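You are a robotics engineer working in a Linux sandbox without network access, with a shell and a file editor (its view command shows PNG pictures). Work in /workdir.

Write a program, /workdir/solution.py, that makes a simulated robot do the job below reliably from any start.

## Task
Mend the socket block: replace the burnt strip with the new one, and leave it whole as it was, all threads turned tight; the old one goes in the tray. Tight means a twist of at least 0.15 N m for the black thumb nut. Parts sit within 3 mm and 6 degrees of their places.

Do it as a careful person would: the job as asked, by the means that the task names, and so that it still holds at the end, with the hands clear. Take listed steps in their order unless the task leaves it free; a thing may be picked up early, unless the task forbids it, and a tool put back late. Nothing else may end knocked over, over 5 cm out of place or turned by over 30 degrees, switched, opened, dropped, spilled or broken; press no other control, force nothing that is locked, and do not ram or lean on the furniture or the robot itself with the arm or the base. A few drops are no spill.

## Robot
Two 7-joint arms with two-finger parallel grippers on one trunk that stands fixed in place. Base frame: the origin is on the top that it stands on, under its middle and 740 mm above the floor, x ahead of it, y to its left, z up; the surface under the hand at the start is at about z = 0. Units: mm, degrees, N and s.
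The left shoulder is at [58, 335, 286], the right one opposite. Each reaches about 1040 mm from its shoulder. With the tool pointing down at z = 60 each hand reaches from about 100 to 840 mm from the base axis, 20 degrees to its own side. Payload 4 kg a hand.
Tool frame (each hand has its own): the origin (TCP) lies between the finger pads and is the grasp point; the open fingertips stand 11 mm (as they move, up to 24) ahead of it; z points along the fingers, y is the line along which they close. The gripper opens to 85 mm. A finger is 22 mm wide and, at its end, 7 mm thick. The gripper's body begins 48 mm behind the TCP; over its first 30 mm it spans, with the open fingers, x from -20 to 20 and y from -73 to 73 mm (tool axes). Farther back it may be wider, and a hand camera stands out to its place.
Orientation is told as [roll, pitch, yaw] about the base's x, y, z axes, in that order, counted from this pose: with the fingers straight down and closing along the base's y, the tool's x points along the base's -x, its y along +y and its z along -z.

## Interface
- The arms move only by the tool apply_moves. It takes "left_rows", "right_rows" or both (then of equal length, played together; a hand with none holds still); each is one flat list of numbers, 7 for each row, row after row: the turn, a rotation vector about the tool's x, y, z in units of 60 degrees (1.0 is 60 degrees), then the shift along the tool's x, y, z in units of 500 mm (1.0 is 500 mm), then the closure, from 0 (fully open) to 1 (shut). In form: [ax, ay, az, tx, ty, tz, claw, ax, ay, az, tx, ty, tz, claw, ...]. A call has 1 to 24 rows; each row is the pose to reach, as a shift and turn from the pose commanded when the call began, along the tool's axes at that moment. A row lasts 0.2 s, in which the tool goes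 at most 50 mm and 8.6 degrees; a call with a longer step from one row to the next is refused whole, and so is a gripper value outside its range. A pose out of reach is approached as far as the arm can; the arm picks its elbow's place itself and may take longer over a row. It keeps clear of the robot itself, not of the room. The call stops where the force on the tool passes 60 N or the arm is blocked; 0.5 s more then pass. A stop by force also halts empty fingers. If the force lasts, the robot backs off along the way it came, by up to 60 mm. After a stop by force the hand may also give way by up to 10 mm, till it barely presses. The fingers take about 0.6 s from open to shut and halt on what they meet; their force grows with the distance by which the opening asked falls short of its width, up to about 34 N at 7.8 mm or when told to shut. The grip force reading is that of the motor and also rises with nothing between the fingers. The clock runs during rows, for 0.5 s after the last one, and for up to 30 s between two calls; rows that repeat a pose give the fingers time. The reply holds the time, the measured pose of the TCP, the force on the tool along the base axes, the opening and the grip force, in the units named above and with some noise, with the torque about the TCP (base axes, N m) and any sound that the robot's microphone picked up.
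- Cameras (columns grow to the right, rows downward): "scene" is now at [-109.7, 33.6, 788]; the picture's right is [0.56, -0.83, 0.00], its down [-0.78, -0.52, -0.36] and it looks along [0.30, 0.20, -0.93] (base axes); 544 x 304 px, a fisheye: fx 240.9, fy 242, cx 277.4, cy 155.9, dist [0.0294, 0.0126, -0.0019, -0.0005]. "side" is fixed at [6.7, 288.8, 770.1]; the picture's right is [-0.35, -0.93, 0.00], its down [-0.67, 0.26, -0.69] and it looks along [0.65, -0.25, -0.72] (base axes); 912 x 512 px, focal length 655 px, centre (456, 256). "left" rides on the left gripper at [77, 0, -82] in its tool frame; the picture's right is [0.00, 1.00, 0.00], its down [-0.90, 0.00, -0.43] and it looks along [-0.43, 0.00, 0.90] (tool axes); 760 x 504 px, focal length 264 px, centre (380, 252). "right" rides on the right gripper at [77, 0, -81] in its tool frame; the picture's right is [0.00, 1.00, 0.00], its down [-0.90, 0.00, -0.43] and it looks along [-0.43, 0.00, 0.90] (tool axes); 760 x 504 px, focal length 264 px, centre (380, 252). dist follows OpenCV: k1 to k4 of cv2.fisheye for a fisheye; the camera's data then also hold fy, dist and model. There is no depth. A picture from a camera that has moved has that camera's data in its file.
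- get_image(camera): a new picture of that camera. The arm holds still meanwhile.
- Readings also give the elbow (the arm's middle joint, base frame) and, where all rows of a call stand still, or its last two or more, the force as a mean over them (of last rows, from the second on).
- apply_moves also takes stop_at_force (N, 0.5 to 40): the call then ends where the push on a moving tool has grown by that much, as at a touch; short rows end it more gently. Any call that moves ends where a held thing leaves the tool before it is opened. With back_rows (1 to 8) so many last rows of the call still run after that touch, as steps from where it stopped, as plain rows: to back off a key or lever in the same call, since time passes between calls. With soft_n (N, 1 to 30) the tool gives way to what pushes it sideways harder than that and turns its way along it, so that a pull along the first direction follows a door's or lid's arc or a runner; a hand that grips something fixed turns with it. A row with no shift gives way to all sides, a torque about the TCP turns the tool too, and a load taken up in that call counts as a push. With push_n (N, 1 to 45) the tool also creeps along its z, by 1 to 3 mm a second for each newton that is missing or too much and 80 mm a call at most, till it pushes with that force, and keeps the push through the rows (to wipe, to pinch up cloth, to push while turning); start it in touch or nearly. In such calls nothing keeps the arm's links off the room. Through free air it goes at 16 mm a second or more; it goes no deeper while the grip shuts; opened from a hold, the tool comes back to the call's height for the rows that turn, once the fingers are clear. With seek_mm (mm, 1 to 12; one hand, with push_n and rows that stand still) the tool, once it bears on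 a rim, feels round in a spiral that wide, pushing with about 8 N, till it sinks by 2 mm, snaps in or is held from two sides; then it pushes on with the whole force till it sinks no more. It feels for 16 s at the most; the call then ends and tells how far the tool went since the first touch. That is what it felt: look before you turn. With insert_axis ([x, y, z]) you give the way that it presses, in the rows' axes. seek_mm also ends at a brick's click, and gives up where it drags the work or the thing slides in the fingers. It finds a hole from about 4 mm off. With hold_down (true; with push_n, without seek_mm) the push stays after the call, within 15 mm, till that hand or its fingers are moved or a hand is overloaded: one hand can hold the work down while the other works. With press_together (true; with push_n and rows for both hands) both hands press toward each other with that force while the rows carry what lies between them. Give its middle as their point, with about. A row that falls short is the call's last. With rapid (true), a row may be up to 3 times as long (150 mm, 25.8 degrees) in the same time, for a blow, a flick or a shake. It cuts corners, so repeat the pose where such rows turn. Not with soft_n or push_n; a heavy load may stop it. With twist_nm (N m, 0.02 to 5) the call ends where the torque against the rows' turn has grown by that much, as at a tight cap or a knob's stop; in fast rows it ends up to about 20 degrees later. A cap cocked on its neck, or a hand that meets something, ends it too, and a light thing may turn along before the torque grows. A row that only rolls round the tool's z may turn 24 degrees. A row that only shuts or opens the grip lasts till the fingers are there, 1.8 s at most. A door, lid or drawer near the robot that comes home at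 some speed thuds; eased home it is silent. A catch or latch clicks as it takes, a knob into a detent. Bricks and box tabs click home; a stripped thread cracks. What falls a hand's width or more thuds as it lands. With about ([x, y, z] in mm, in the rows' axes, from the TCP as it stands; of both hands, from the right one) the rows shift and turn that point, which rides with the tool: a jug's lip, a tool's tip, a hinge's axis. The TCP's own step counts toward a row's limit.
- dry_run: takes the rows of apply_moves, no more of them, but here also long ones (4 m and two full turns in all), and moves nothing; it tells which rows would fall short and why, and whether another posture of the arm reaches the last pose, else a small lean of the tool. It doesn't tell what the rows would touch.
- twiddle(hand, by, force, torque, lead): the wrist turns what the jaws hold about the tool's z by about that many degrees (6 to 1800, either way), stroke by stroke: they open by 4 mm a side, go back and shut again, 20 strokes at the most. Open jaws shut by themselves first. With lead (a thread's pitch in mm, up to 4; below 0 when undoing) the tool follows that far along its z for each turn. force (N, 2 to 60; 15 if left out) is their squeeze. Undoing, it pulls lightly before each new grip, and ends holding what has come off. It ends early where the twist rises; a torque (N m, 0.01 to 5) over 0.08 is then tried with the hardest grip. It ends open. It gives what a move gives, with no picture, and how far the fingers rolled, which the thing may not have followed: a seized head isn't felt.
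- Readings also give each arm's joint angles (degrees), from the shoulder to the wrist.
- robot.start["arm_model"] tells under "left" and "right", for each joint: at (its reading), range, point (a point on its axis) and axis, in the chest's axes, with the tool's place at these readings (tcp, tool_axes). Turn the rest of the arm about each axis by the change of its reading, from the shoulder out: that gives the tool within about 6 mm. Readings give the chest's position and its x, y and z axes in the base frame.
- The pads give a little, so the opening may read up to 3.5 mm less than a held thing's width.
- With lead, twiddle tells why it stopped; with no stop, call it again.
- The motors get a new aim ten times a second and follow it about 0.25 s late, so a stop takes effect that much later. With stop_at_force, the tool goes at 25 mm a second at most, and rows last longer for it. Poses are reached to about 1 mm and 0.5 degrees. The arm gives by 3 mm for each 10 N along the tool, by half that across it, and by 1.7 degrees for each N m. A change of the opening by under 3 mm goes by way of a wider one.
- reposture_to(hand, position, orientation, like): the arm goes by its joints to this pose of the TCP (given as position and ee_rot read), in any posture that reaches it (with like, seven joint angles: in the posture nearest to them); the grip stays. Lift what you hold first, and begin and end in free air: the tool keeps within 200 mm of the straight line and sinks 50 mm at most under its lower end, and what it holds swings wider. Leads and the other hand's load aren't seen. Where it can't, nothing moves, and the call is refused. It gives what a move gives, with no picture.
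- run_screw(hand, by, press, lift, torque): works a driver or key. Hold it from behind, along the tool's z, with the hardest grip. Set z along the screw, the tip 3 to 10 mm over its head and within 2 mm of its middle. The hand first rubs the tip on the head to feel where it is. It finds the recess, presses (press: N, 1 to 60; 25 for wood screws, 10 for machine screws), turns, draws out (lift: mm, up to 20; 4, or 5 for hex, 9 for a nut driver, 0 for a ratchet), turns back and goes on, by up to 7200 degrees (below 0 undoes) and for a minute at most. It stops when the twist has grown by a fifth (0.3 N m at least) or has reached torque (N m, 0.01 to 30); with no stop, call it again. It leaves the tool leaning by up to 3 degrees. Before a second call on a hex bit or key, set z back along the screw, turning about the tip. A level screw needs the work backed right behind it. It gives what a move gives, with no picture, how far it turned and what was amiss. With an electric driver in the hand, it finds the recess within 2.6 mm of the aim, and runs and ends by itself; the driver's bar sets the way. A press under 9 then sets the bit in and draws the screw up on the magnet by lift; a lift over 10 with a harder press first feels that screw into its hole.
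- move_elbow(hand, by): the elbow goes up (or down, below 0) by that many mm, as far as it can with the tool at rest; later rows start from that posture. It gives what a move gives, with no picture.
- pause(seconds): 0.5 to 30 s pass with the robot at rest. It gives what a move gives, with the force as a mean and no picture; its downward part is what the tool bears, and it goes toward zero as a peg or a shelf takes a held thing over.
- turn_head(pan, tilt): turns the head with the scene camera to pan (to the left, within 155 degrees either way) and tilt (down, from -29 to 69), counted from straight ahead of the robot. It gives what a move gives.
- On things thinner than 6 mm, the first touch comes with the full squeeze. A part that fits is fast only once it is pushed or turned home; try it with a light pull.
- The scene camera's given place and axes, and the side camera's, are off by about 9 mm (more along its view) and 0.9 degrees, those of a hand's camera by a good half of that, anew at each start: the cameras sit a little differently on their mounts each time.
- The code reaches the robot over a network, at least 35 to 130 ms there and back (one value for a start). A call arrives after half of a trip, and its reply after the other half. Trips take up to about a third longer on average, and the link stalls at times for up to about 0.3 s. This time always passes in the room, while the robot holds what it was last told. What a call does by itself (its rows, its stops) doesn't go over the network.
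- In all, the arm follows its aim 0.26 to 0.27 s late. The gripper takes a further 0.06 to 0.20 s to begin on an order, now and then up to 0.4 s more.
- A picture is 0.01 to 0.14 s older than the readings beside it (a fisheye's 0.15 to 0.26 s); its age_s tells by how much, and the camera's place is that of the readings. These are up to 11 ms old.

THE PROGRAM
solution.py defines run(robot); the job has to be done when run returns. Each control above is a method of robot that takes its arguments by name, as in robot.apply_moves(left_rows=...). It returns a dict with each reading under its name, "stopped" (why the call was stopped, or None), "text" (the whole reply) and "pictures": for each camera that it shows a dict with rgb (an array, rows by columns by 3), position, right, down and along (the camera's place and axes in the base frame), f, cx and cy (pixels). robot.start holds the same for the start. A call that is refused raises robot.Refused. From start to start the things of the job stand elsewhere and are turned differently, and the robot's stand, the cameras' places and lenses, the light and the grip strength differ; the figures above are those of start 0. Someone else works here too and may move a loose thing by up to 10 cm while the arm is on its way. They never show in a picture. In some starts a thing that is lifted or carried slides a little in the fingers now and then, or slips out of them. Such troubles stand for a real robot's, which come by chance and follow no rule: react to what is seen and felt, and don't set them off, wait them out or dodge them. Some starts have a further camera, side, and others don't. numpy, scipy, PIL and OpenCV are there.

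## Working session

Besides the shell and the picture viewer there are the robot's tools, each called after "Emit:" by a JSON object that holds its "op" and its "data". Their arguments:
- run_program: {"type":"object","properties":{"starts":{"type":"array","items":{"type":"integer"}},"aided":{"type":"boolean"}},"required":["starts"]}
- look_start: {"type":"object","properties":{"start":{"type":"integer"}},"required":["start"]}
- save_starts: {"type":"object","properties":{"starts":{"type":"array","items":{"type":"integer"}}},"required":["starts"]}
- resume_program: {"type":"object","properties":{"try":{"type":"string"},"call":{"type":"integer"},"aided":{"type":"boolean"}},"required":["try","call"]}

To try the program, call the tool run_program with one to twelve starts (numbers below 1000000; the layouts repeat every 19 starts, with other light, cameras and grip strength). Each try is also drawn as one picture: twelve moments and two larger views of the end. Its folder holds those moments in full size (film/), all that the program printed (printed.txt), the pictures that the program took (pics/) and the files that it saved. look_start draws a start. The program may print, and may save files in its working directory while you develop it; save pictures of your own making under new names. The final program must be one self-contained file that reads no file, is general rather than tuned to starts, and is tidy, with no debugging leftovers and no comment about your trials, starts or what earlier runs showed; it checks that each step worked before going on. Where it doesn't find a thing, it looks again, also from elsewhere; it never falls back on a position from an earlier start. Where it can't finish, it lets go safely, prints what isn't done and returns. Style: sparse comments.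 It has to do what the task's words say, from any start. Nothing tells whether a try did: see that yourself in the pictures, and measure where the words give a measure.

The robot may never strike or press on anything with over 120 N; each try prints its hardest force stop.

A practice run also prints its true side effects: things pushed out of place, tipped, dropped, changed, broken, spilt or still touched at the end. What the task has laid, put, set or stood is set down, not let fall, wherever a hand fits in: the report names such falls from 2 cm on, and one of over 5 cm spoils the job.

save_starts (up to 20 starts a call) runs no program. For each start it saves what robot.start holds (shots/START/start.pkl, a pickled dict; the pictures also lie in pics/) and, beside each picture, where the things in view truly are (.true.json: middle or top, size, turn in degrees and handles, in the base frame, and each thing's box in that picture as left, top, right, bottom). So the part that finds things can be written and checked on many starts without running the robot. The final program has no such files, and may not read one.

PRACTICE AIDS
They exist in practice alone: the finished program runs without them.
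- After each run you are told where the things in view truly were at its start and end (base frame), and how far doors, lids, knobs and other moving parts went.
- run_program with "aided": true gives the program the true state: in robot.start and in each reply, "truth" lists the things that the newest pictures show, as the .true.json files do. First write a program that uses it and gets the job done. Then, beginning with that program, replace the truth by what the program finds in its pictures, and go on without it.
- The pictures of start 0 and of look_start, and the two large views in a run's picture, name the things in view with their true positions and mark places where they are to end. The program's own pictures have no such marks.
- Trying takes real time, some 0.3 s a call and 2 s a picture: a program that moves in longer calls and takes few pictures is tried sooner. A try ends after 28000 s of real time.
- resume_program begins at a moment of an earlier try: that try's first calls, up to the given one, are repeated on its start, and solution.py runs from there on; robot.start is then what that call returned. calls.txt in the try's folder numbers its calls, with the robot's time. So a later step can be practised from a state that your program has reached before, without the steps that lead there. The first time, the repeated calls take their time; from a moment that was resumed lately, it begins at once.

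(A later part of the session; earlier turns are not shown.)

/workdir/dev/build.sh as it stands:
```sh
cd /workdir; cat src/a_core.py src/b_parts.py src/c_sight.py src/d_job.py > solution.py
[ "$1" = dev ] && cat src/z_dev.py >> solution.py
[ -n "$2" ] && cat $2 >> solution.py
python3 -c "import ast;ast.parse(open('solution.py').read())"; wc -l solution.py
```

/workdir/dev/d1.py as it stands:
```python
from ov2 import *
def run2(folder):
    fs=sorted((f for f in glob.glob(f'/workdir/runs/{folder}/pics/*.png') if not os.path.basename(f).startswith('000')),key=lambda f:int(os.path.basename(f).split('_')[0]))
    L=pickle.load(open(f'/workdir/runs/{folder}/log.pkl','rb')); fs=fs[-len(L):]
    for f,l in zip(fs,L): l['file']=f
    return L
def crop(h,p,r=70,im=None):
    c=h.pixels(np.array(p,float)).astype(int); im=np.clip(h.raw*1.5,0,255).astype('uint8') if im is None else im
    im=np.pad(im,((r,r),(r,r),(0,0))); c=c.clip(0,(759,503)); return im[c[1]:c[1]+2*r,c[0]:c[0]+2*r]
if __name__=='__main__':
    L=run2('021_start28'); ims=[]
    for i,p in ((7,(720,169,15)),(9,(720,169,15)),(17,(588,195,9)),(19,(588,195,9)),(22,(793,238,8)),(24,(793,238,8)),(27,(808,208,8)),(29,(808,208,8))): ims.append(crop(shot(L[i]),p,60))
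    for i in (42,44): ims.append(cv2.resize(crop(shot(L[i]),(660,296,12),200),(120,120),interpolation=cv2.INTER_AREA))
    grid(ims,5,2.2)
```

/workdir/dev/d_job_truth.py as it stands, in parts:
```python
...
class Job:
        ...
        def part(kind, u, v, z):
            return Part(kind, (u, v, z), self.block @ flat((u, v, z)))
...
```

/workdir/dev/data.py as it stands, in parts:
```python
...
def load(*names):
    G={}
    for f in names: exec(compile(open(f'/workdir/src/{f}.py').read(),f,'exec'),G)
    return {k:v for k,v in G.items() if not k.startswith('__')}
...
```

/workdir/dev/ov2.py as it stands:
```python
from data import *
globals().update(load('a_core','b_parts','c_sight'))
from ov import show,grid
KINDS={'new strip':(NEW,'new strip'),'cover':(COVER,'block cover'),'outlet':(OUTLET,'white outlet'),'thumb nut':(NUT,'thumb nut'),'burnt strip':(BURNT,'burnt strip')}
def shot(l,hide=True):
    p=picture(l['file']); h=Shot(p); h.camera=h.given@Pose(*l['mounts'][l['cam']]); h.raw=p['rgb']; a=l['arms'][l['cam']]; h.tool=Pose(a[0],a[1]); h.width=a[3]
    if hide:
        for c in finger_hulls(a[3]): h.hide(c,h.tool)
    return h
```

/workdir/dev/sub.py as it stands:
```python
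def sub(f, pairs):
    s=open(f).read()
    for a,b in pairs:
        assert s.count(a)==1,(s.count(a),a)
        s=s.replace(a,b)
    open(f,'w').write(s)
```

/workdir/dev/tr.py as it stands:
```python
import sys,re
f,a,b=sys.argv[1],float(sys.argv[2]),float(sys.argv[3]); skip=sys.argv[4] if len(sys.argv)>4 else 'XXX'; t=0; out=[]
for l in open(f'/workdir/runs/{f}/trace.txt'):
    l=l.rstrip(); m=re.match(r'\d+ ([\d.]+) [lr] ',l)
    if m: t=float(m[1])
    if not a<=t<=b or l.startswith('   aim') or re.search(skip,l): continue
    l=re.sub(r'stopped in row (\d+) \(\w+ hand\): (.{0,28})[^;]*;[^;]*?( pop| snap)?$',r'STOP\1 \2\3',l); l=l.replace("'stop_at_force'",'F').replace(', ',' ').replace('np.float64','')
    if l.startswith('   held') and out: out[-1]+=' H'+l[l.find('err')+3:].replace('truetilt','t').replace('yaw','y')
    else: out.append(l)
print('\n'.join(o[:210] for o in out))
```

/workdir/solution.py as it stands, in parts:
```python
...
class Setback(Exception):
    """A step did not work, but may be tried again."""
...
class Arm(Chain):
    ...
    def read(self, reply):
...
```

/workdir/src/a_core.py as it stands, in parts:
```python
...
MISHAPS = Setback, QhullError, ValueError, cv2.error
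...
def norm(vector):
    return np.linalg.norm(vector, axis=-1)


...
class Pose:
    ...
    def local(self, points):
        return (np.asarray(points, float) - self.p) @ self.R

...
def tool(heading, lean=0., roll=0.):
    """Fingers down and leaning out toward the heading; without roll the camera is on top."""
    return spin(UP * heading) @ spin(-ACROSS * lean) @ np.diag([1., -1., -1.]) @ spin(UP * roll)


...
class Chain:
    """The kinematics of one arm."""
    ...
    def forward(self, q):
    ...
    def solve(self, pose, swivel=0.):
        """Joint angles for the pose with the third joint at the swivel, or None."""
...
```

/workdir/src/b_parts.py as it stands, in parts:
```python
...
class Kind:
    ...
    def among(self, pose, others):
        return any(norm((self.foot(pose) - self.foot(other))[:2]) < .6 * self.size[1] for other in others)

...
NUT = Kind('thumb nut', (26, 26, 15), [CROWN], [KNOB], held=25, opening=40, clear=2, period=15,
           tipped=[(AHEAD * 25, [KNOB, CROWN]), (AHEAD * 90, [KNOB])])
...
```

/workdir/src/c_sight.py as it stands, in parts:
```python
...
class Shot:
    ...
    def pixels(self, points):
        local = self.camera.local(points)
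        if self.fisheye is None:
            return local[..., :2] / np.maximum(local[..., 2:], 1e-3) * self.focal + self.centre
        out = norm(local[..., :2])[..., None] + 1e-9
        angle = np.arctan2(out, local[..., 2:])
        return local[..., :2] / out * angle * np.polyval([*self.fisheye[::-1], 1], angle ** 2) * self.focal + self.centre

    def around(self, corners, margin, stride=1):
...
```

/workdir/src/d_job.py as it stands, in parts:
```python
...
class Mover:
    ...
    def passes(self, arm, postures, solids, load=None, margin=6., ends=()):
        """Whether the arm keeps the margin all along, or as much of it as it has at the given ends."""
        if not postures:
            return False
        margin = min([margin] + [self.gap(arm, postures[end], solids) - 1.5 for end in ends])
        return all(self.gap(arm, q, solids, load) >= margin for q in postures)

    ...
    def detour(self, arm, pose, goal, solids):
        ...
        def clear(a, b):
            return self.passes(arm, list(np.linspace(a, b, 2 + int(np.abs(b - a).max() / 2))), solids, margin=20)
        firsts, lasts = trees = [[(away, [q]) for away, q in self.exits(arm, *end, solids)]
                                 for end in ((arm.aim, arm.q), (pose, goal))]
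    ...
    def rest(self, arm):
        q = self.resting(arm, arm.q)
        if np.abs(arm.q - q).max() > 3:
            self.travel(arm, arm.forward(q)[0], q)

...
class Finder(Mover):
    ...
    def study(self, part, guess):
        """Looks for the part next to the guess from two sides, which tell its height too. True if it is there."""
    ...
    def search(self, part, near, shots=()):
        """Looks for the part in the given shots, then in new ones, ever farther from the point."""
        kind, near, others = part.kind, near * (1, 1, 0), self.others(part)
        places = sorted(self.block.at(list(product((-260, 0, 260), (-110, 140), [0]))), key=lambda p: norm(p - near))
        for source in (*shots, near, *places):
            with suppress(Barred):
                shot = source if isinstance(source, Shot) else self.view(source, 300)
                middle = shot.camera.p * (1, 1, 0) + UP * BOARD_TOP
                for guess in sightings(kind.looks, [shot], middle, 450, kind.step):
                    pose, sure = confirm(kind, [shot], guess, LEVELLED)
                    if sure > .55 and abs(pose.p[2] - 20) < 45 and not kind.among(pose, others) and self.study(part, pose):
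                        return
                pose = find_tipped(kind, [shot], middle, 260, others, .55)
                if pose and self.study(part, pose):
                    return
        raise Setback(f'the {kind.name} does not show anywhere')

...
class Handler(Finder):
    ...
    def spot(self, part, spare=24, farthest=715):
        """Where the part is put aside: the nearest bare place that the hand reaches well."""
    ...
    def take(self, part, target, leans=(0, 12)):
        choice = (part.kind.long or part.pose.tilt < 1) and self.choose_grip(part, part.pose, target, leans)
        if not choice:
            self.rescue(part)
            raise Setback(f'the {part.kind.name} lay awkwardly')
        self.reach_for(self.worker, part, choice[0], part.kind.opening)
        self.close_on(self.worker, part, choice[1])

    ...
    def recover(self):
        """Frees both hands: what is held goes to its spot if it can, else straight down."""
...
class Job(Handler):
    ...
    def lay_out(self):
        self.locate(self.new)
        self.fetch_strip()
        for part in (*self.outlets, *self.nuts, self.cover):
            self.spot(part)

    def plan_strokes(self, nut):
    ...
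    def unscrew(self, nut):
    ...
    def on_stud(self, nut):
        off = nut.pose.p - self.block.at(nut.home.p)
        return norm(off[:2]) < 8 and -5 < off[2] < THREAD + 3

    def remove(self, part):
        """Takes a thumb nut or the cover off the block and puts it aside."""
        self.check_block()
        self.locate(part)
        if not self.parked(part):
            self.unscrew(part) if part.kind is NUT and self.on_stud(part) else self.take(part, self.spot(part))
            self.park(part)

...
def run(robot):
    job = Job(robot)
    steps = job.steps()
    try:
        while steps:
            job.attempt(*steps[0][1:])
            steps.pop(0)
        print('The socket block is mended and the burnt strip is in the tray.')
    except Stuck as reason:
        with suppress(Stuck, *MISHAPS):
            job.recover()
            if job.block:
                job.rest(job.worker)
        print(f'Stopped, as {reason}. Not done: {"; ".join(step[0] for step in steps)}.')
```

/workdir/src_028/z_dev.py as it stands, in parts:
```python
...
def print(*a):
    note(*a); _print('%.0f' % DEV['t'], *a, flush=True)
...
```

```bash
cd /workdir; grep "^##" runs/028_start104/trace.txt | awk '$2>60 && $2<190' | cut -c1-260; python3 dev/tr.py 028_start104 95 150 | cut -c1-170; echo; python3 dev/tr.py 028_start87 335 375 | cut -c1-200
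```

```text
## 64   study new strip True [267.1 -40.5  10. ] 63.50 tilt 0.0 err [ 0.   0.6 -0.1] yaw 0.6 truetilt 0
## 64   leaflet (array([  49.2, -367.6,    0. ]), np.float64(-3.6), 'tilt 0.0')
## 64 ==== wrapped  cpu 18
## 69   located new strip [267.1 -40.9  10. ] 63.40 tilt 0.0 err [ 0.1  0.2 -0.1] yaw 0.6 truetilt 0
## 74   fetch right [910.5  19.2  36.6] 43.57 lean 53.00 48.56 to [679.1 -39.4  36.6]
## 113   touch 0.56
## 116 Setback: reposture_to was refused: it found no way there; nothing moved.
## 119 Setback: there is no place to look from.
## 138   study new strip True [  40.1 -109.2   10. ] -0.20 tilt 0.0 err [-0.8  0.4 -0.1] yaw -0.1 truetilt 0
## 138   located new strip [  40.1 -109.2   10. ] -0.20 tilt 0.0 err [-0.8  0.4 -0.1] yaw -0.1 truetilt 0
## 138   spots [130. 120.   0.] [-130.  130.    0.] [ 70. 130.   0.] [ -0. 130.   0.] [-70. 130.   0.] [ -0. 220.   0.]
## 138 ==== remove thumb nut cpu 30
## 144   block [654.8  70.6   0.4] 0.12
## 147   located thumb nut [130.9  -0.6  42. ] 1.00 tilt 0.0 err [-0.3  0.3  0.9] yaw 1.1 truetilt 0
52 95.0 r carry<set_down<fetch_strip  p[911.0 18.9 75.6] w12.1 g31 f[0.6 -0.1 -0.5] tq[-0.01 0.05 0.02] H [ 0.3 -0.3  0.5] y 0.5 t 0
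53 96.7 r carry<set_down<fetch_strip  p[824.6 17.7 74.4] w12.1 g32 f[0.2 -0.4 -0.8] tq[0.03 -0.04 0.0] H [-0.6 -0.   0.2] y 0.2 t 0
54 97.5 r carry<set_down<fetch_strip  p[820.0 17.5 83.8] w12.1 g32 f[-0.1 0.1 -0.6] tq[-0.03 0.03 -0.02] H [-0.2 -0.3  0.6] y 0.8 t 0
55 98.3 r carry<set_down<fetch_strip  p[816.2 18.4 83.9] w12.1 g31 f[0.4 -0.3 -1.2] tq[0.01 0.01 0.03] H [-0.8 -0.6  0.8] y 1.0 t 0
56 99.1 r carry<set_down<fetch_strip  p[812.0 18.1 92.2] w12.1 g32 f[-0.2 -0.1 -1.0] tq[0.03 0.0 0.0] H [-0.9 -0.1  0.1] y 0.2 t 0
57 100.1 r carry<set_down<fetch_strip  p[808.7 17.6 101.5] w12.1 g32 f[-0.6 -0.6 -0.6] tq[0.03 -0.01 0.0] H [-0.1  0.1  0.4] y 0.2 t 0
58 100.8 r carry<set_down<fetch_strip  p[790.3 18.6 102.1] w12.1 g32 f[1.2 -1.0 -0.5] tq[0.02 0.06 0.03] H [-0.1  0.2 -0. ] y 0.6 t 0
59 101.6 r carry<set_down<fetch_strip  p[785.5 18.4 110.8] w12.1 g31 f[-0.1 1.1 0.1] tq[-0.01 -0.02 0.02] H [ 0.1 -0.1  0.7] y 0.2 t 0
60 103.0 r carry<set_down<fetch_strip  p[710.0 19.7 111.6] w12.1 g31 f[-0.6 0.0 -0.4] tq[-0.01 0.05 0.01] H [-0.4  0.3  0.5] y 0.8 t 1
61 104.0 r carry<set_down<fetch_strip  p[706.7 19.1 92.3] w12.1 g32 f[1.0 -0.8 -0.5] tq[0.0 0.03 0.0] H [-0.7  0.5  0.2] y 0.3 t 1
62 104.9 r carry<set_down<fetch_strip  p[679.2 18.8 93.2] w12.1 g32 f[-0.1 0.6 -0.3] tq[0.02 0.03 0.0] H [-0.2 -0.2  0.1] y 0.0 t 1
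63 105.7 r carry<set_down<fetch_strip  p[679.4 11.7 94.0] w12.1 g32 f[-0.2 -0.4 -0.1] tq[0.0 0.05 0.02] H [ 0.  -0.3  0.9] y 0.1 t 0
64 106.5 r carry<set_down<fetch_strip  p[679.0 8.0 84.3] w12.1 g32 f[0.4 -0.4 -0.3] tq[0.02 0.01 0.02] H [-0.4  0.1  0.2] y 0.2 t 1
65 107.3 r carry<set_down<fetch_strip  p[678.5 -7.5 85.3] w12.1 g33 f[-0.5 0.4 -0.6] tq[-0.03 0.0 -0.03] H [ 0.1 -0.4  0.2] y 0.2 t 0
66 108.1 r carry<set_down<fetch_strip  p[679.5 -12.2 75.9] w12.1 g32 f[0.9 1.5 -0.6] tq[0.02 0.05 -0.02] H [-0.9 -0.1  0.8] y 0.2 t 0
67 109.0 r carry<set_down<fetch_strip  p[678.7 -39.5 76.0] w12.1 g32 f[1.0 1.0 -0.8] tq[-0.01 0.02 0.01] H [-0.7  0.6  0.9] y 0.2 t 0
68 110.8 r touch_down<set_down<fetch_strip {F: 3} p[679.0 -39.1 47.2] w12.1 g32 f[-0.4 -0.2 -0.4] tq[0.04 0.0 -0.01] H [-0.4 -0.1  1.1] y 0.1 t 0
69 112.8 r touch_down<set_down<fetch_strip {F: 3} p[679.7 -39.5 37.2] w12.1 g32 f[-0.5 0.1 0.8] tq[-0.01 -0.12 -0.03] STOP7 the force on the tool change H [-0.6 -0.4  0.1
## 113   touch 0.56
70 114.0 r grip<let_go<set_down  p[679.8 -39.4 37.2] w29.8 g0 f[-0.02 0.0 0.25] tq[-0.02 0.01 0.01]
71 115.2 r back_off<let_go<set_down  p[680.6 -39.8 81.8] w29.8 g0 f[-1.0 -0.6 0.6] tq[0.02 0.0 0.01]
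72 116.2 r travel<rest<fetch_strip  p[680.3 -39.1 82.1] w29.8 g0 f[-0.43 -0.19 0.18] tq[0.05 0.0 -0.01]
## 116 Setback: reposture_to was refused: it found no way there; nothing moved.
73 117.2 r grip<recover  p[680.3 -39.1 82.0] w40.0 g0 f[-0.22 0.18 0.14] tq[0.02 -0.02 -0.01]
74 118.4 r back_off<recover  p[679.5 -38.4 126.4] w40.0 g0 f[0.3 -0.3 0.6] tq[-0.02 -0.01 0.03]
75 119.3 r travel<rest<recover  p[679.6 -38.5 125.9] w40.0 g0 f[0.07 0.13 -0.04] tq[0.03 -0.01 0.01]
## 119 Setback: there is no place to look from.
76 120.6 r travel<rest<recover  p[679.6 -38.6 126.0] w40.0 g0 f[-0.06 0.15 -0.16] tq[-0.02 0.0 -0.02]
77 129.7 r swing<travel<rest  p[389.1 -287.7 482.9] w40.0 g0 f[0.2 -0.1 0.4] tq[-0.02 -0.03 0.0]
78 130.4 r travel<rest<recover  p[389.2 -287.6 482.7] w40.0 g0 f[0.11 0.01 0.04] tq[-0.03 0.02 -0.02]
79 133.9 l travel<view<look_at  p[674.2 -40.2 162.3] w85.3 g0 f[0.0 0.0 0.9] tq[0.04 0.02 0.02]
81 picture 13 ['view' 'look_at' 'study' 'locate']
   confirm new strip ['find' 'study' 'locate'] ways[0 1 2 4 5] moved [-0.1  0.7 -1.7] sure 0.95
82 136.9 l travel<view<look_at  p[675.5 -98.1 160.8] w85.3 g0 f[-0.3 0.1 0.5] tq[-0.02 -0.03 0.02]
84 picture 14 ['view' 'look_at' 'study' 'locate']
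   confirm new strip ['measure' 'study' 'locate'] ways[0 1 2 4 5] moved [-0.1  0.1  1. ] sure 0.92
   confirm new strip ['resting' 'measure' 'study'] ways[0 1 5] moved [ 0.  -0.1  0. ] sure 0.92
## 138   study new strip True [  40.1 -109.2   10. ] -0.20 tilt 0.0 err [-0.8  0.4 -0.1] yaw -0.1 truetilt 0
## 138   located new strip [  40.1 -109.2   10. ] -0.20 tilt 0.0 err [-0.8  0.4 -0.1] yaw -0.1 truetilt 0
## 138   spots [130. 120.   0.] [-130.  130.    0.] [ 70. 130.   0.] [ -0. 130.   0.] [-70. 130.   0.] [ -0. 220.   0.]
## 138 ==== remove thumb nut cpu 30
85 143.5 l travel<view<check_block  p[635.3 68.7 158.2] w85.3 g0 f[-0.4 0.1 0.1] tq[0.07 0.0 0.0]
87 picture 15 ['view' 'check_block' 'remove']
   confirm socket block ['find' 'check_block' 'remove'] ways[0 1 5] moved [-0.1  0.1  0. ] sure 0.96
## 144   block [654.8  70.6   0.4] 0.12
88 146.0 l travel<view<look_at  p[736.2 70.7 121.8] w85.3 g0 f[-0.2 -0.8 -0.1] tq[0.02 0.01 0.0]
90 picture 16 ['view' 'look_at' 'locate' 'remove']
   confirm thumb nut ['confirmed' 'locate' 'remove'] ways[0 1 5] moved [-0.1 -0.6  0. ] sure 0.95
## 147   located thumb nut [130.9  -0.6  42. ] 1.00 tilt 0.0 err [-0.3  0.3  0.9] yaw 1.1 truetilt 0
91 149.3 l travel<unscrew<remove  p[779.3 72.5 100.8] w39.8 g0 f[0.3 1.2 0.0] tq[0.01 -0.02 -0.02]

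184 336.6 l travel<reach_for<take  p[415.0 437.8 91.3] w78.3 g0 f[-0.2 0.6 0.4] tq[-0.03 0.0 0.0]
185 337.6 l settle<reach_for<take  p[414.6 437.7 65.0] w78.3 g0 f[-0.7 -0.3 -0.4] tq[-0.01 0.0 0.0]
186 338.3 l settle<reach_for<take  p[413.9 439.6 64.9] w78.3 g0 f[-0.7 0.2 0.6] tq[0.01 0.05 0.02]
188 picture 18 ['reach_for' 'take' 'remove']
   confirm cover ['confirmed' 'reach_for' 'take'] ways[0 1 5] moved [0.4 0.1 0. ] sure 0.91
189 341.4 l descend<reach_for<take {F: 8} p[413.3 440.6 46.3] w78.3 g0 f[-0.9 -0.4 0.4] tq[-0.05 0.0 -0.02]
190 342.1 l descend<reach_for<take  p[414.7 438.7 47.5] w78.3 g0 f[0.2 -0.3 -0.2] tq[0.01 0.03 -0.03]
191 343.8 l grip<close_on<take  p[413.8 438.5 47.7] w58.0 g35 f[-1.1 1.69 0.43] tq[0.18 -0.09 0.05]
192 345.8 l comes_free<carry<set_down  p[414.0 439.1 51.8] w58.0 g34 f[-2.62 2.36 -1.99] tq[0.04 0.01 -0.03] H [0.8 0.1 0.5] y 0.1 t 0
193 347.0 l comes_free<carry<set_down  p[414.1 439.0 48.1] w58.0 g34 f[-2.0 1.4 -0.4] tq[0.02 0.06 -0.04] H [-0.6 -0.  -0.2] y 0.1 t 0
194 348.1 l grip<let_go<carry  p[414.9 438.7 47.2] w78.4 g0 f[-0.67 0.69 -0.02] tq[0.01 0.0 0.01]
195 349.3 l back_off<let_go<carry  p[415.0 438.5 92.5] w78.4 g0 f[0.0 0.0 -0.6] tq[0.0 0.01 0.0]
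## 349 Setback: a part does not come free.
196 350.3 l grip<recover  p[414.5 438.3 92.3] w85.2 g0 f[0.03 0.07 -0.08] tq[0.0 -0.01 0.01]
197 351.7 l back_off<recover  p[414.6 438.5 138.0] w85.2 g0 f[0.1 -0.5 0.1] tq[-0.01 0.0 -0.03]
198 353.0 l travel<view<check_block  p[399.1 424.8 156.0] w85.2 g0 f[-0.5 0.1 0.1] tq[0.01 -0.03 0.02]
200 picture 19 ['view' 'check_block' 'remove']
   confirm socket block ['find' 'check_block' 'remove'] ways[0 1 5] moved [ 0.2 -0.2  0. ] sure 0.94
## 354   block [413.8 439.    0.4] 45.07
201 355.0 l travel<view<look_at  p[400.8 425.2 180.1] w85.2 g0 f[-0.7 0.3 0.2] tq[0.02 0.0 -0.01]
203 picture 20 ['view' 'look_at' 'study' 'locate']
   confirm cover ['find' 'study' 'locate'] ways[0 1 2 4 5] moved [-0.6 -1.   1.5] sure 0.97
204 357.8 l travel<view<look_at  p[441.6 380.4 180.8] w85.2 g0 f[-0.2 0.2 0.2] tq[-0.01 0.04 0.0]
206 picture 21 ['view' 'look_at' 'study' 'locate']
   confirm cover ['measure' 'study' 'locate'] ways[0 1 2 4 5] moved [ 0.1  0.3 -0.5] sure 0.96
   confirm cover ['resting' 'measure' 'study'] ways[0 1 5] moved [-0.   0.3  0. ] sure 0.96
## 359   study cover True [ 0.3 -0.5 18. ] -0.00 tilt 0.0 err [-1.3 -0.3  0.4] yaw 0.0 truetilt 0
## 359   located cover [ 0.3 -0.5 18. ] -0.00 tilt 0.0 err [-1.3 -0.3  0.4] yaw 0.0 truetilt 0
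207 361.2 l travel<reach_for<take  p[412.3 438.4 91.4] w78.4 g0 f[-0.4 0.0 -0.5] tq[-0.01 0.01 0.06]
208 362.1 l settle<reach_for<take  p[414.3 439.3 64.7] w78.4 g0 f[0.1 0.3 -0.3] tq[-0.03 0.01 -0.02]
210 picture 22 ['reach_for' 'take' 'remove']
   confirm cover ['confirmed' 'reach_for' 'take'] ways[0 1 5] moved [ 0.5 -0.1  0. ] sure 0.91
211 364.9 l descend<reach_for<take {F: 8} p[413.9 439.2 47.0] w78.4 g0 f[0.4 0.0 -0.3] tq[-0.03 0.0 -0.01]
212 366.6 l grip<close_on<take  p[413.9 439.3 47.0] w58.2 g35 f[-0.11 0.2 0.2] tq[0.33 -0.35 -0.06]
213 368.6 l comes_free<carry<set_down  p[414.1 439.0 51.1] w58.2 g35 f[-1.44 0.78 -1.23] tq[-0.02 0.0 0.01] H [-1.4 -0.   0.5] y -0.0 t 0
214 370.2 l carry<set_down<park  p[414.2 438.8 92.5] w58.2 g35 f[0.8 0.6 -1.2] tq[0.05 0.02 0.0] H [-0.7  0.5 -0.1] y -0.0 t 0
215 371.3 l carry<set_down<park  p[372.1 481.1 92.1] w58.2 g35 f[0.0 0.8 -1.1] tq[0.03 0.01 0.02] H [-1.3  0.   0.5] y 0.0 t 0
216 372.1 l carry<set_down<park  p[369.3 484.2 82.8] w58.2 g34 f[-0.3 -0.5 -0.9] tq[0.0 -0.03 -0.02] H [-1.1 -0.   0.2] y -0.0 t 0
217 373.1 l carry<set_down<park  p[366.9 486.4 82.6] w58.2 g35 f[0.9 -0.3 -1.0] tq[0.02 -0.01 0.01] H [-0.5 -0.3 -0. ] y 0.1 t 0
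218 374.0 l carry<set_down<park  p[363.7 489.7 64.6] w58.2 g35 f[-0.2 -0.3 -1.3] tq[-0.01 0.01 -0.04] H [-0.4  0.  -0. ] y 0.1 t 0
219 375.0 l carry<set_down<park  p[329.7 522.6 65.2] w58.2 g35 f[-0.4 0.1 -1.1] tq[-0.01 0.02 -0.01] H [-0.5 -0.1  0.6] y 0.0 t 0
```

```bash
cd /workdir/dev; cat > m2.py <<'E'
from d1 import *
import re
G=load('a_core','b_parts','c_sight','d_job'); globals().update(G)
S=pickle.load(open('/workdir/runs/028_start104/states.pkl','rb'))[2]
c=Chain(S['start'],'right')
pose=Pose((679.6,-38.6,126),tool(-20,53))
for h in range(-40,41,10):
    pose=Pose((679.6,-38.6,126),tool(h,53)); q=c.solve(pose)
    if q is None: continue
    r=np.array([7*c.axes[0,2],4,0,70,0,106,np.clip(q[6],-140,140)])
    P=np.array([c.forward(x)[0].p for x in np.linspace(q,r,30)]); d=(P[-1]-P[0])/norm(P[-1]-P[0]); off=P-P[0]; dev=norm(off-np.outer(off@d,d))
    print(h,q.round(),P[-1].round(),dev.max().round(),P[:,2].min().round())
E
python3 m2.py; cd ..; grep -h "swing" runs/02[78]*/trace.txt | wc -l; grep -l "refused" runs/*/printed.txt | wc -l;  grep -h "refused" runs/*/printed.txt | cut -c1-150 | sort | uniq -c | sort -rn | head; sed -n 70,79p runs/028_start104/calls.txt
```

```text
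-40 [  46.   60.    0.   65.   60.   67. -118.] [ 389. -288.  483.] 90.0 126.0
-30 [  46.   56.    0.   77.   68.   57. -121.] [ 389. -288.  483.] 108.0 126.0
-20 [  44.   52.    0.   86.   79.   47. -125.] [ 389. -288.  483.] 134.0 126.0
-10 [ 42.  49.   0.  95. -86. -39.  48.] [ 389. -288.  483.] 224.0 126.0
0 [ 38.  46.   0. 101. -67. -32.  38.] [ 389. -288.  483.] 161.0 126.0
10 [ 33.  45.   0. 106. -43. -28.  25.] [ 389. -288.  483.] 92.0 126.0
20 [ 28.  44.   0. 108. -15. -25.   9.] [ 389. -288.  483.] 51.0 126.0
30 [ 22.  44.   0. 108.  14. -25.  -8.] [ 389. -288.  483.] 103.0 126.0
40 [ 17.  45.   0. 106.  42. -28. -25.] [ 389. -288.  483.] 176.0 126.0
110
3
      4 Setback: apply_moves was refused: row 1 steps farther than a row can; nothing moved.
      1 116 Setback: reposture_to was refused: it found no way there; nothing moved.
70 114.0 s apply_moves
71 115.2 s apply_moves
72 116.2 s apply_moves
73 117.2 s apply_moves
74 118.4 s apply_moves
75 119.3 s apply_moves
76 120.6 s apply_moves
77 129.7 s reposture_to
78 130.4 s apply_moves
79 133.9 s apply_moves
```

```bash
cd /workdir; grep -l "steps farther" runs/*/printed.txt; cat > /tmp/e.py <<'E'
import sys; sys.path.insert(0,'/workdir/dev')
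from sub import sub
sub('/workdir/src/d_job.py',[
("""            return self.passes(arm, list(np.linspace(a, b, 2 + int(np.abs(b - a).max() / 2))), solids, margin=20)
""","""            # A swing that strays too far from the straight line would be replanned by the robot, blind to the room.
            postures = list(np.linspace(a, b, 2 + int(np.abs(b - a).max() / 2)))
            path = np.array([arm.forward(q)[0].p for q in postures[::3] + [b]])
            stray = norm(path[:, None] - np.linspace(path[0], path[-1], 20)).min(1).max()
            sink = path[[0, -1], 2].min() - path[:, 2].min()
            return stray < 185 and sink < 40 and self.passes(arm, postures, solids, margin=20)
""")])
E
python3 /tmp/e.py; export OPENBLAS_NUM_THREADS=1; time bash dev/allfake.sh
```

```text
runs/014_start40/printed.txt
runs/014_start41/printed.txt
0 ----- ok sim 1021 s, swings 3, pics 75, calls 625, cpu 23
1 ----- ok sim 1012 s, swings 2, pics 75, calls 616, cpu 8
2 ----- ok sim 851 s, swings 0, pics 72, calls 532, cpu 6
3 ----- ok sim 920 s, swings 4, pics 75, calls 561, cpu 9
4 ----- ok sim 1011 s, swings 3, pics 75, calls 616, cpu 23
5 ----- ok sim 1006 s, swings 0, pics 75, calls 613, cpu 8
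6 ----- ok sim 1013 s, swings 2, pics 75, calls 617, cpu 8
7 ----- ok sim 936 s, swings 7, pics 75, calls 564, cpu 9
8 ----- ok sim 1032 s, swings 5, pics 75, calls 623, cpu 9
9 ----- ok sim 1040 s, swings 3, pics 75, calls 633, cpu 8
10 ----- ok sim 1010 s, swings 1, pics 75, calls 617, cpu 9
11 ----- ok sim 872 s, swings 6, pics 72, calls 545, cpu 8
12 ----- ok sim 1012 s, swings 2, pics 75, calls 619, cpu 8
13 ----- ok sim 1021 s, swings 3, pics 75, calls 617, cpu 10
14 ----- ok sim 984 s, swings 2, pics 72, calls 601, cpu 7
15 ----- ok sim 1049 s, swings 7, pics 75, calls 639, cpu 11
16 ----- ok sim 1035 s, swings 4, pics 75, calls 621, cpu 9
17 ----- ok sim 854 s, swings 0, pics 72, calls 534, cpu 7
18 ----- ok sim 854 s, swings 2, pics 72, calls 537, cpu 7
real	1m51.933s
user	3m5.941s
sys	0m0.679s
```

```bash
cd /workdir; bash dev/build.sh; awk 'length>120{print FILENAME": "FNR": "length}' src/[a-d]_[cpsj]*.py | grep -v truth; python3 -m pyflakes solution.py 2>&1 | head; python3 - <<'E'
import ast,re,collections
s=open('/workdir/solution.py').read(); t=ast.parse(s)
names=set()
for n in ast.walk(t):
    if isinstance(n,(ast.FunctionDef,ast.ClassDef)): names.add(n.name)
    if isinstance(n,ast.Name) and isinstance(n.ctx,ast.Store): names.add(n.id)
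    if isinstance(n,ast.Attribute) and isinstance(n.ctx,ast.Store): names.add(n.attr)
    if isinstance(n,ast.arg): names.add(n.arg)
    if isinstance(n,ast.alias): names.add(n.asname or n.name)
print([n for n in names if len(re.findall(r'\b'+n+r'\b',s))<2])
for f in ast.walk(t):
    if isinstance(f,ast.FunctionDef):
        st={n.id for n in ast.walk(f) if isinstance(n,ast.Name) and isinstance(n.ctx,ast.Store)}|{a.arg for a in f.args.args}
        ld={n.id for n in ast.walk(f) if isinstance(n,ast.Name) and isinstance(n.ctx,ast.Load)}
        if st-ld-{'_','self'}: print(f.name,st-ld-{'_','self'})
print([c for c in re.findall(r"'(\w+)': (?:lambda|pin)",s) if len(re.findall("'"+c+"'",s))<2])
E
export OPENBLAS_NUM_THREADS=1; head -40 dev/stress.py | cut -c1-200
```

```text
1838 solution.py
src/c_sight.py: 67: 121
src/d_job.py: 287: 123
python3.13: No module named pyflakes
['run', '__matmul__']
[]
from fake import *
def one(n,seed):
    rng=np.random.default_rng(seed*100+n); f=Fake(n); stub(f); log=[]
    t=f.named('block cover'); B0=tpose(t,bearing(t['centre']),0)
    blobs=[(rng.uniform(-300,300),rng.uniform(90,330),rng.uniform(5,25)) for _ in range(rng.integers(0,5))]; edge=rng.uniform(285,330)
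    def bare(points):
        l=B0.local(points); ok=(l[...,1]<edge)&(l[...,1]>-240)&~((np.abs(l[...,0]+135)<80)&(np.abs(l[...,1]-35)<48))
        for u,v,r in blobs: ok&=norm(l[...,:2]-(u,v))>r
        return ok
    G['bare_wood']=lambda *a:bare
    def pr(*a):
        e=sys.exc_info()[1]; import traceback
        where='<'.join([fr.name for fr in traceback.extract_tb(e.__traceback__) if fr.name not in ('wrapped','attempt')][::-1][:5]) if e and 'Setback' in a[0] and 'awkw' not in a[0] and 'slip' not in 
        log.append(' '.join(map(str,a))+where)
    G['print']=pr; G['note']=lambda *a:None
    def settle(job,part,pose):
        pts=pose.at(part.kind.balls[:,:3]); ins=board_inset(job.block,pts)
        z=BOARD_TOP if np.median(ins)>0 else 0 if ins.max()<-4 else None
        if z is None or job.block.local(pts)[:,1].max()>edge: return None
        pose=flat((*pose.p[:2],z),pose.heading)
        return pose if all(s.gap(placed(pose,part.kind.balls))>0 for s in job.obstacles(('table','board',part))) else None
    def confirmed(job,part,shot,within):
        if sys._getframe(1).f_code.co_name=='reach_for' and not job.on_block(part) and rng.random()<PM and moves[0]<2:
            for _ in range(20):
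                pose=settle(job,part,part.pose.moved(spin(UP*rng.uniform(0,360))[0]*rng.uniform(50,100)).turned(rng.normal(0,3)))
                if pose:
                    log.append('[moved %s %s]'%(part.kind.name,job.block.local(pose.p).round())); part.pose=pose; moves[0]+=1; return None
        return part.pose
    def carry(job,arm,end):
        if rng.random()<PS and moves[1]<2:
            way=job.lowest_way(arm,arm.q,arm.pose,end,placed(job.held,job.load.kind.balls),job.obstacles())
            if way:
                way=through(way,10,5); k=rng.integers(len(way)); part=job.load; job.load=None; pose=settle(job,part,way[k]@job.held); job.load=part
                if pose:
                    for p in way[:k+1]: arm.go(p)
                    job.let_go(arm); part.pose=pose; part.steady=False; moves[1]+=1; log.append('[slip %s %s]'%(part.kind.name,job.block.local(pose.p).round())); raise Setback('slip')
        return _carry(job,arm,end)
    moves=[0,0]; Finder.confirmed=confirmed; Handler.carry=carry
    t0=time.time()
    try: run(f)
```

```bash
cd /workdir; cat > /tmp/e.py <<'E'
import sys; sys.path.insert(0,'/workdir/dev')
from sub import sub
sub('/workdir/src/c_sight.py',[
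("""        return local[..., :2] / out * angle * np.polyval([*self.fisheye[::-1], 1], angle ** 2) * self.focal + self.centre
""","""        bent = angle * np.polyval([*self.fisheye[::-1], 1], angle ** 2)
        return local[..., :2] / out * bent * self.focal + self.centre
""")])
sub('/workdir/src/d_job.py',[
("""                    if sure > .55 and abs(pose.p[2] - 20) < 45 and not kind.among(pose, others) and self.study(part, pose):
                        return
""","""                    likely = sure > .55 and abs(pose.p[2] - 20) < 45 and not kind.among(pose, others)
                    if likely and self.study(part, pose):
                        return
"""),
("""    except Stuck as reason:
        with suppress(Stuck, *MISHAPS):
            job.recover()
            if job.block:
                job.rest(job.worker)
        print(f'Stopped, as {reason}. Not done: {"; ".join(step[0] for step in steps)}.')
""","""    except Exception as reason:
        with suppress(Exception):
            job.recover()
            if job.block:
                job.rest(job.worker)
        print(f'Stopped: {reason}. Not done: {"; ".join(step[0] for step in steps)}.')
"""),
("""            self.unscrew(part) if part.kind is NUT and self.on_stud(part) else self.take(part, self.spot(part))
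""","""            if part.kind is NUT and self.on_stud(part):
                self.unscrew(part)
            else:
                self.take(part, self.spot(part))
"""),
])
E
python3 /tmp/e.py; bash dev/build.sh; export OPENBLAS_NUM_THREADS=1; tail -12 dev/stress.py | cut -c1-250; (timeout 550 python3 dev/stress.py 11 > /tmp/s1.txt 2>&1 & timeout 550 python3 dev/stress.py 12 > /tmp/s2.txt 2>&1; wait); cat /tmp/s1.txt /tmp/s2.txt | cut -c1-220 | head -60
```

```text
1843 solution.py
        import traceback; log.append('CRASH '+traceback.format_exc()[-200:].replace('\n',' '))
    out=[]
    for l in log:
        l=l.replace('Setback: ','').replace('The socket block is mended and the burnt strip is in the tray.','OK')
        if 'no longer where' in l or l=='slip.': continue
        if out and out[-1].rstrip('+')==l[:120]: out[-1]+='+'
        else: out.append(l[:120] if 'CRASH' not in l else l)
    print(n,seed,'cpu %.0f'%(time.time()-t0),' '.join(out),flush=True)
_carry=Handler.carry; PM,PS=.2,.12
if __name__=='__main__':
    for seed in map(int,sys.argv[1].split(',')):
        for n in ([int(a) for a in sys.argv[2:]] or range(19)): one(n,seed)
0 11 cpu 34 [moved new strip [275. -31.  10.]] [slip new strip [ 275. -100.   10.]] [slip new strip [  78. -109.   10.]] [moved outlet [ 67. 146.   0.]] OK
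1 11 cpu 9 [moved new strip [  96. -159.   10.]] [moved outlet [115.  75.  10.]] OK
2 11 cpu 10 [slip outlet [70. 63. 10.]] the outlet lay awkwardly. [slip outlet [-0. 63. 10.]] the outlet lay awkwardly. [moved outlet [47. 64. 10.]] the outlet lay awkwardly. [moved outlet [ 15. 111.   0.]] OK
3 11 cpu 9 [moved outlet [ 72. 107.   0.]] [moved outlet [35. 64. 10.]] the outlet lay awkwardly. OK
4 11 cpu 23 the left arm has no room for a pose.travel<remove_outlet [slip new strip [ 34. -91.  10.]] [moved new strip [ 86. -77.  10.]] [moved new strip [  57. -122.   10.]] OK
5 11 cpu 10 [moved new strip [205. -55.  10.]] [moved outlet [61. 72. 10.]] [slip thumb nut [130.  56.  10.]] OK
6 11 cpu 9 [moved thumb nut [-81. 144.   0.]] [moved thumb nut [-15. 188.   0.]] OK
7 11 cpu 10 [slip thumb nut [-170.   95.    0.]] the left arm has no room for a pose.travel<remove_outlet [moved thumb nut [-111.  140.    0.]] OK
8 11 cpu 14 [moved new strip [ 409. -130.   10.]] the left arm has no room for a pose.travel<remove_outlet [slip outlet [-127.  105.    0.]] the outlet lay awkwardly. [moved outlet [-254.  190.    0.]] OK
9 11 cpu 10 OK
10 11 cpu 10 [moved outlet [108. 168.   0.]] OK
11 11 cpu 8 there is no room to put down the cover.spot<lay_out++++++++ Stopped: a step failed every time. Not done: bring the new strip within reach; take off the far thumb nut; take off the 
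12 11 cpu 10 [slip outlet [  0. 130.   0.]] [slip new strip [ 30. -77.  10.]] [moved outlet [-17. 125.   0.]] [moved thumb nut [-95. 176.   0.]] OK
13 11 cpu 12 [slip cover [-200.  220.    0.]] [moved outlet [39. 68. 10.]] [moved outlet [-15. 201.   0.]] [slip outlet [-16. 197.   0.]] OK
14 11 cpu 9 [slip thumb nut [130.  98.   0.]] OK
15 11 cpu 33 [slip new strip [ 311. -217.    0.]] neither hand can get at the new strip.fetch_strip<lay_out+++++++ Stopped: a step failed every time. Not done: bring the new strip within reach; take off the far thumb nut
16 11 cpu 16 [moved new strip [ 103. -167.   10.]] [moved new strip [ 104. -127.   10.]] OK
17 11 cpu 8 [slip thumb nut [180.  51.  10.]] [moved outlet [ 73. 117.   0.]] [moved outlet [111.  72.  10.]] OK
18 11 cpu 10 [slip cover [ 94. 220.   0.]] [moved outlet [139.  72.  10.]] [moved thumb nut [ 52. 135.   0.]] OK
0 12 cpu 22 there is no room to put down the cover.spot<lay_out++++++++ Stopped: a step failed every time. Not done: bring the new strip within reach; take off the far thumb nut; take off the 
1 12 cpu 9 [moved new strip [ 104. -139.   10.]] [slip new strip [ 61. -74.  10.]] [moved thumb nut [-114.  212.    0.]] OK
2 12 cpu 7 there is no room to put down the cover.spot<lay_out++++++++ Stopped: a step failed every time. Not done: bring the new strip within reach; take off the far thumb nut; take off the 
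3 12 cpu 10 there is no room to put down the cover.spot<lay_out++++++++ Stopped: a step failed every time. Not done: bring the new strip within reach; take off the far thumb nut; take off the 
4 12 cpu 23 [moved new strip [-31. -73.  10.]] OK
5 12 cpu 10 [slip cover [ -0. 179.   0.]] [slip outlet [-0. 65. 10.]] the outlet lay awkwardly. [moved new strip [ 94. -81.  10.]] [moved outlet [48. 60. 10.]] the outlet lay awkwardly. OK
6 12 cpu 7 OK
7 12 cpu 11 [moved new strip [ 228. -120.   10.]] [moved new strip [155. -97.  10.]] OK
8 12 cpu 15 the left arm has no clear way.detour<travel<remove_outlet [slip outlet [70. 65. 10.]] [moved outlet [129.  64.  10.]] the outlet lay awkwardly. [moved outlet [-234.  144.    0.]] OK
9 12 cpu 13 [slip new strip [170. -44.  10.]] [moved outlet [ 45. 156.   0.]] the outlet lay awkwardly. OK
10 12 cpu 11 [moved new strip [  85. -150.   10.]] [slip thumb nut [130.  68.  10.]] OK
11 12 cpu 9 there is no room to put down the cover.spot<lay_out++++++++ Stopped: a step failed every time. Not done: bring the new strip within reach; take off the far thumb nut; take off the 
12 12 cpu 10 [slip outlet [70. 67. 10.]] OK
13 12 cpu 12 [moved new strip [  55. -162.   10.]] [moved outlet [138.  68.  10.]] OK
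14 12 cpu 7 [slip outlet [-70. 130.   0.]] [moved outlet [  5. 142.   0.]] [moved outlet [17. 77. 10.]] [slip outlet [-19.  77.  10.]] OK
15 12 cpu 28 [moved new strip [ 408. -222.    0.]] neither hand can get at the new strip.fetch_strip<lay_out+++++++ Stopped: a step failed every time. Not done: bring the new strip within reach; take off the far thumb nu
16 12 cpu 11 OK
17 12 cpu 10 [moved outlet [ -4. 140.   0.]] [moved cover [  43. -171.   10.]] OK
18 12 cpu 9 [slip outlet [-0. 67. 10.]] [moved outlet [79. 78. 10.]] [moved cover [202. 249.   0.]] OK
```

```bash
cd /workdir; for f in runs/0{19,20,27,28}*/trace.txt; do grep -h "spots" $f | tail -1 | sed -E 's/## [0-9]+ +spots//; s/ +/ /g; s/\.//g; s/-0 /0 /g; s/\[ /[/g' ; done | sort | uniq -c | sort -rn
```

```text
     23  [130 120 0] [-130 130 0] [70 130 0] [0 130 0] [-70 130 0] [0 220 0]
      5  [130 120 0] [-90 200 0] [70 130 0] [0 130 0] [-70 130 0] [100 220 0]
      4  [130 120 0] [-130 -80 10] [70 130 0] [0 130 0] [-40 210 0] [160 220 0]
```

```bash
cd /workdir; cat > /tmp/e.py <<'E'
import sys; sys.path.insert(0,'/workdir/dev')
from sub import sub
sub('/workdir/src/d_job.py',[
("""        for part in (*self.outlets, *self.nuts, self.cover):
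            self.spot(part)
""","""        small = [*self.outlets, *self.nuts]
        for order in ([*small, self.cover], [self.cover, *small]):
            for part in order:
                part.spot = None
            with suppress(Setback):
                return [self.spot(part) for part in order]
        raise Setback('there is no room to put the parts aside')
""")])
E
python3 /tmp/e.py; bash dev/build.sh; export OPENBLAS_NUM_THREADS=1; (timeout 550 python3 dev/stress.py 11 11 > /tmp/s1.txt 2>&1 & timeout 550 python3 dev/stress.py 12 0 2 3 11 > /tmp/s2.txt 2>&1; wait); cat /tmp/s1.txt /tmp/s2.txt | cut -c1-220; cp -r src src_030; grep -n "DEV\|note(\|truth\|pickle\|open(" solution.py
```

```text
1848 solution.py
11 11 cpu 14 [moved outlet [ 33. 194.   0.]] [moved thumb nut [190.  78.  10.]] OK
0 12 cpu 30 there is no way to carry the outlet.carry<carry<set_down<park<remove_outlet the outlet lay awkwardly. [moved thumb nut [ 60. 152.   0.]] [moved thumb nut [ 42. 210.   0.]] OK
2 12 cpu 9 [slip outlet [  0. -61.  10.]] the outlet lay awkwardly. [moved outlet [  37. -171.   10.]] [moved outlet [ -24. -139.   10.]] OK
3 12 cpu 19 there is no room to put the parts aside.lay_out++++++++ Stopped: a step failed every time. Not done: bring the new strip within reach; take off the far thumb nut; take off the 
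11 12 cpu 9 the left arm has no room for a pose.travel<remove_outlet [moved new strip [ 116. -187.   10.]] [moved cover [104. 161.   0.]] OK
```

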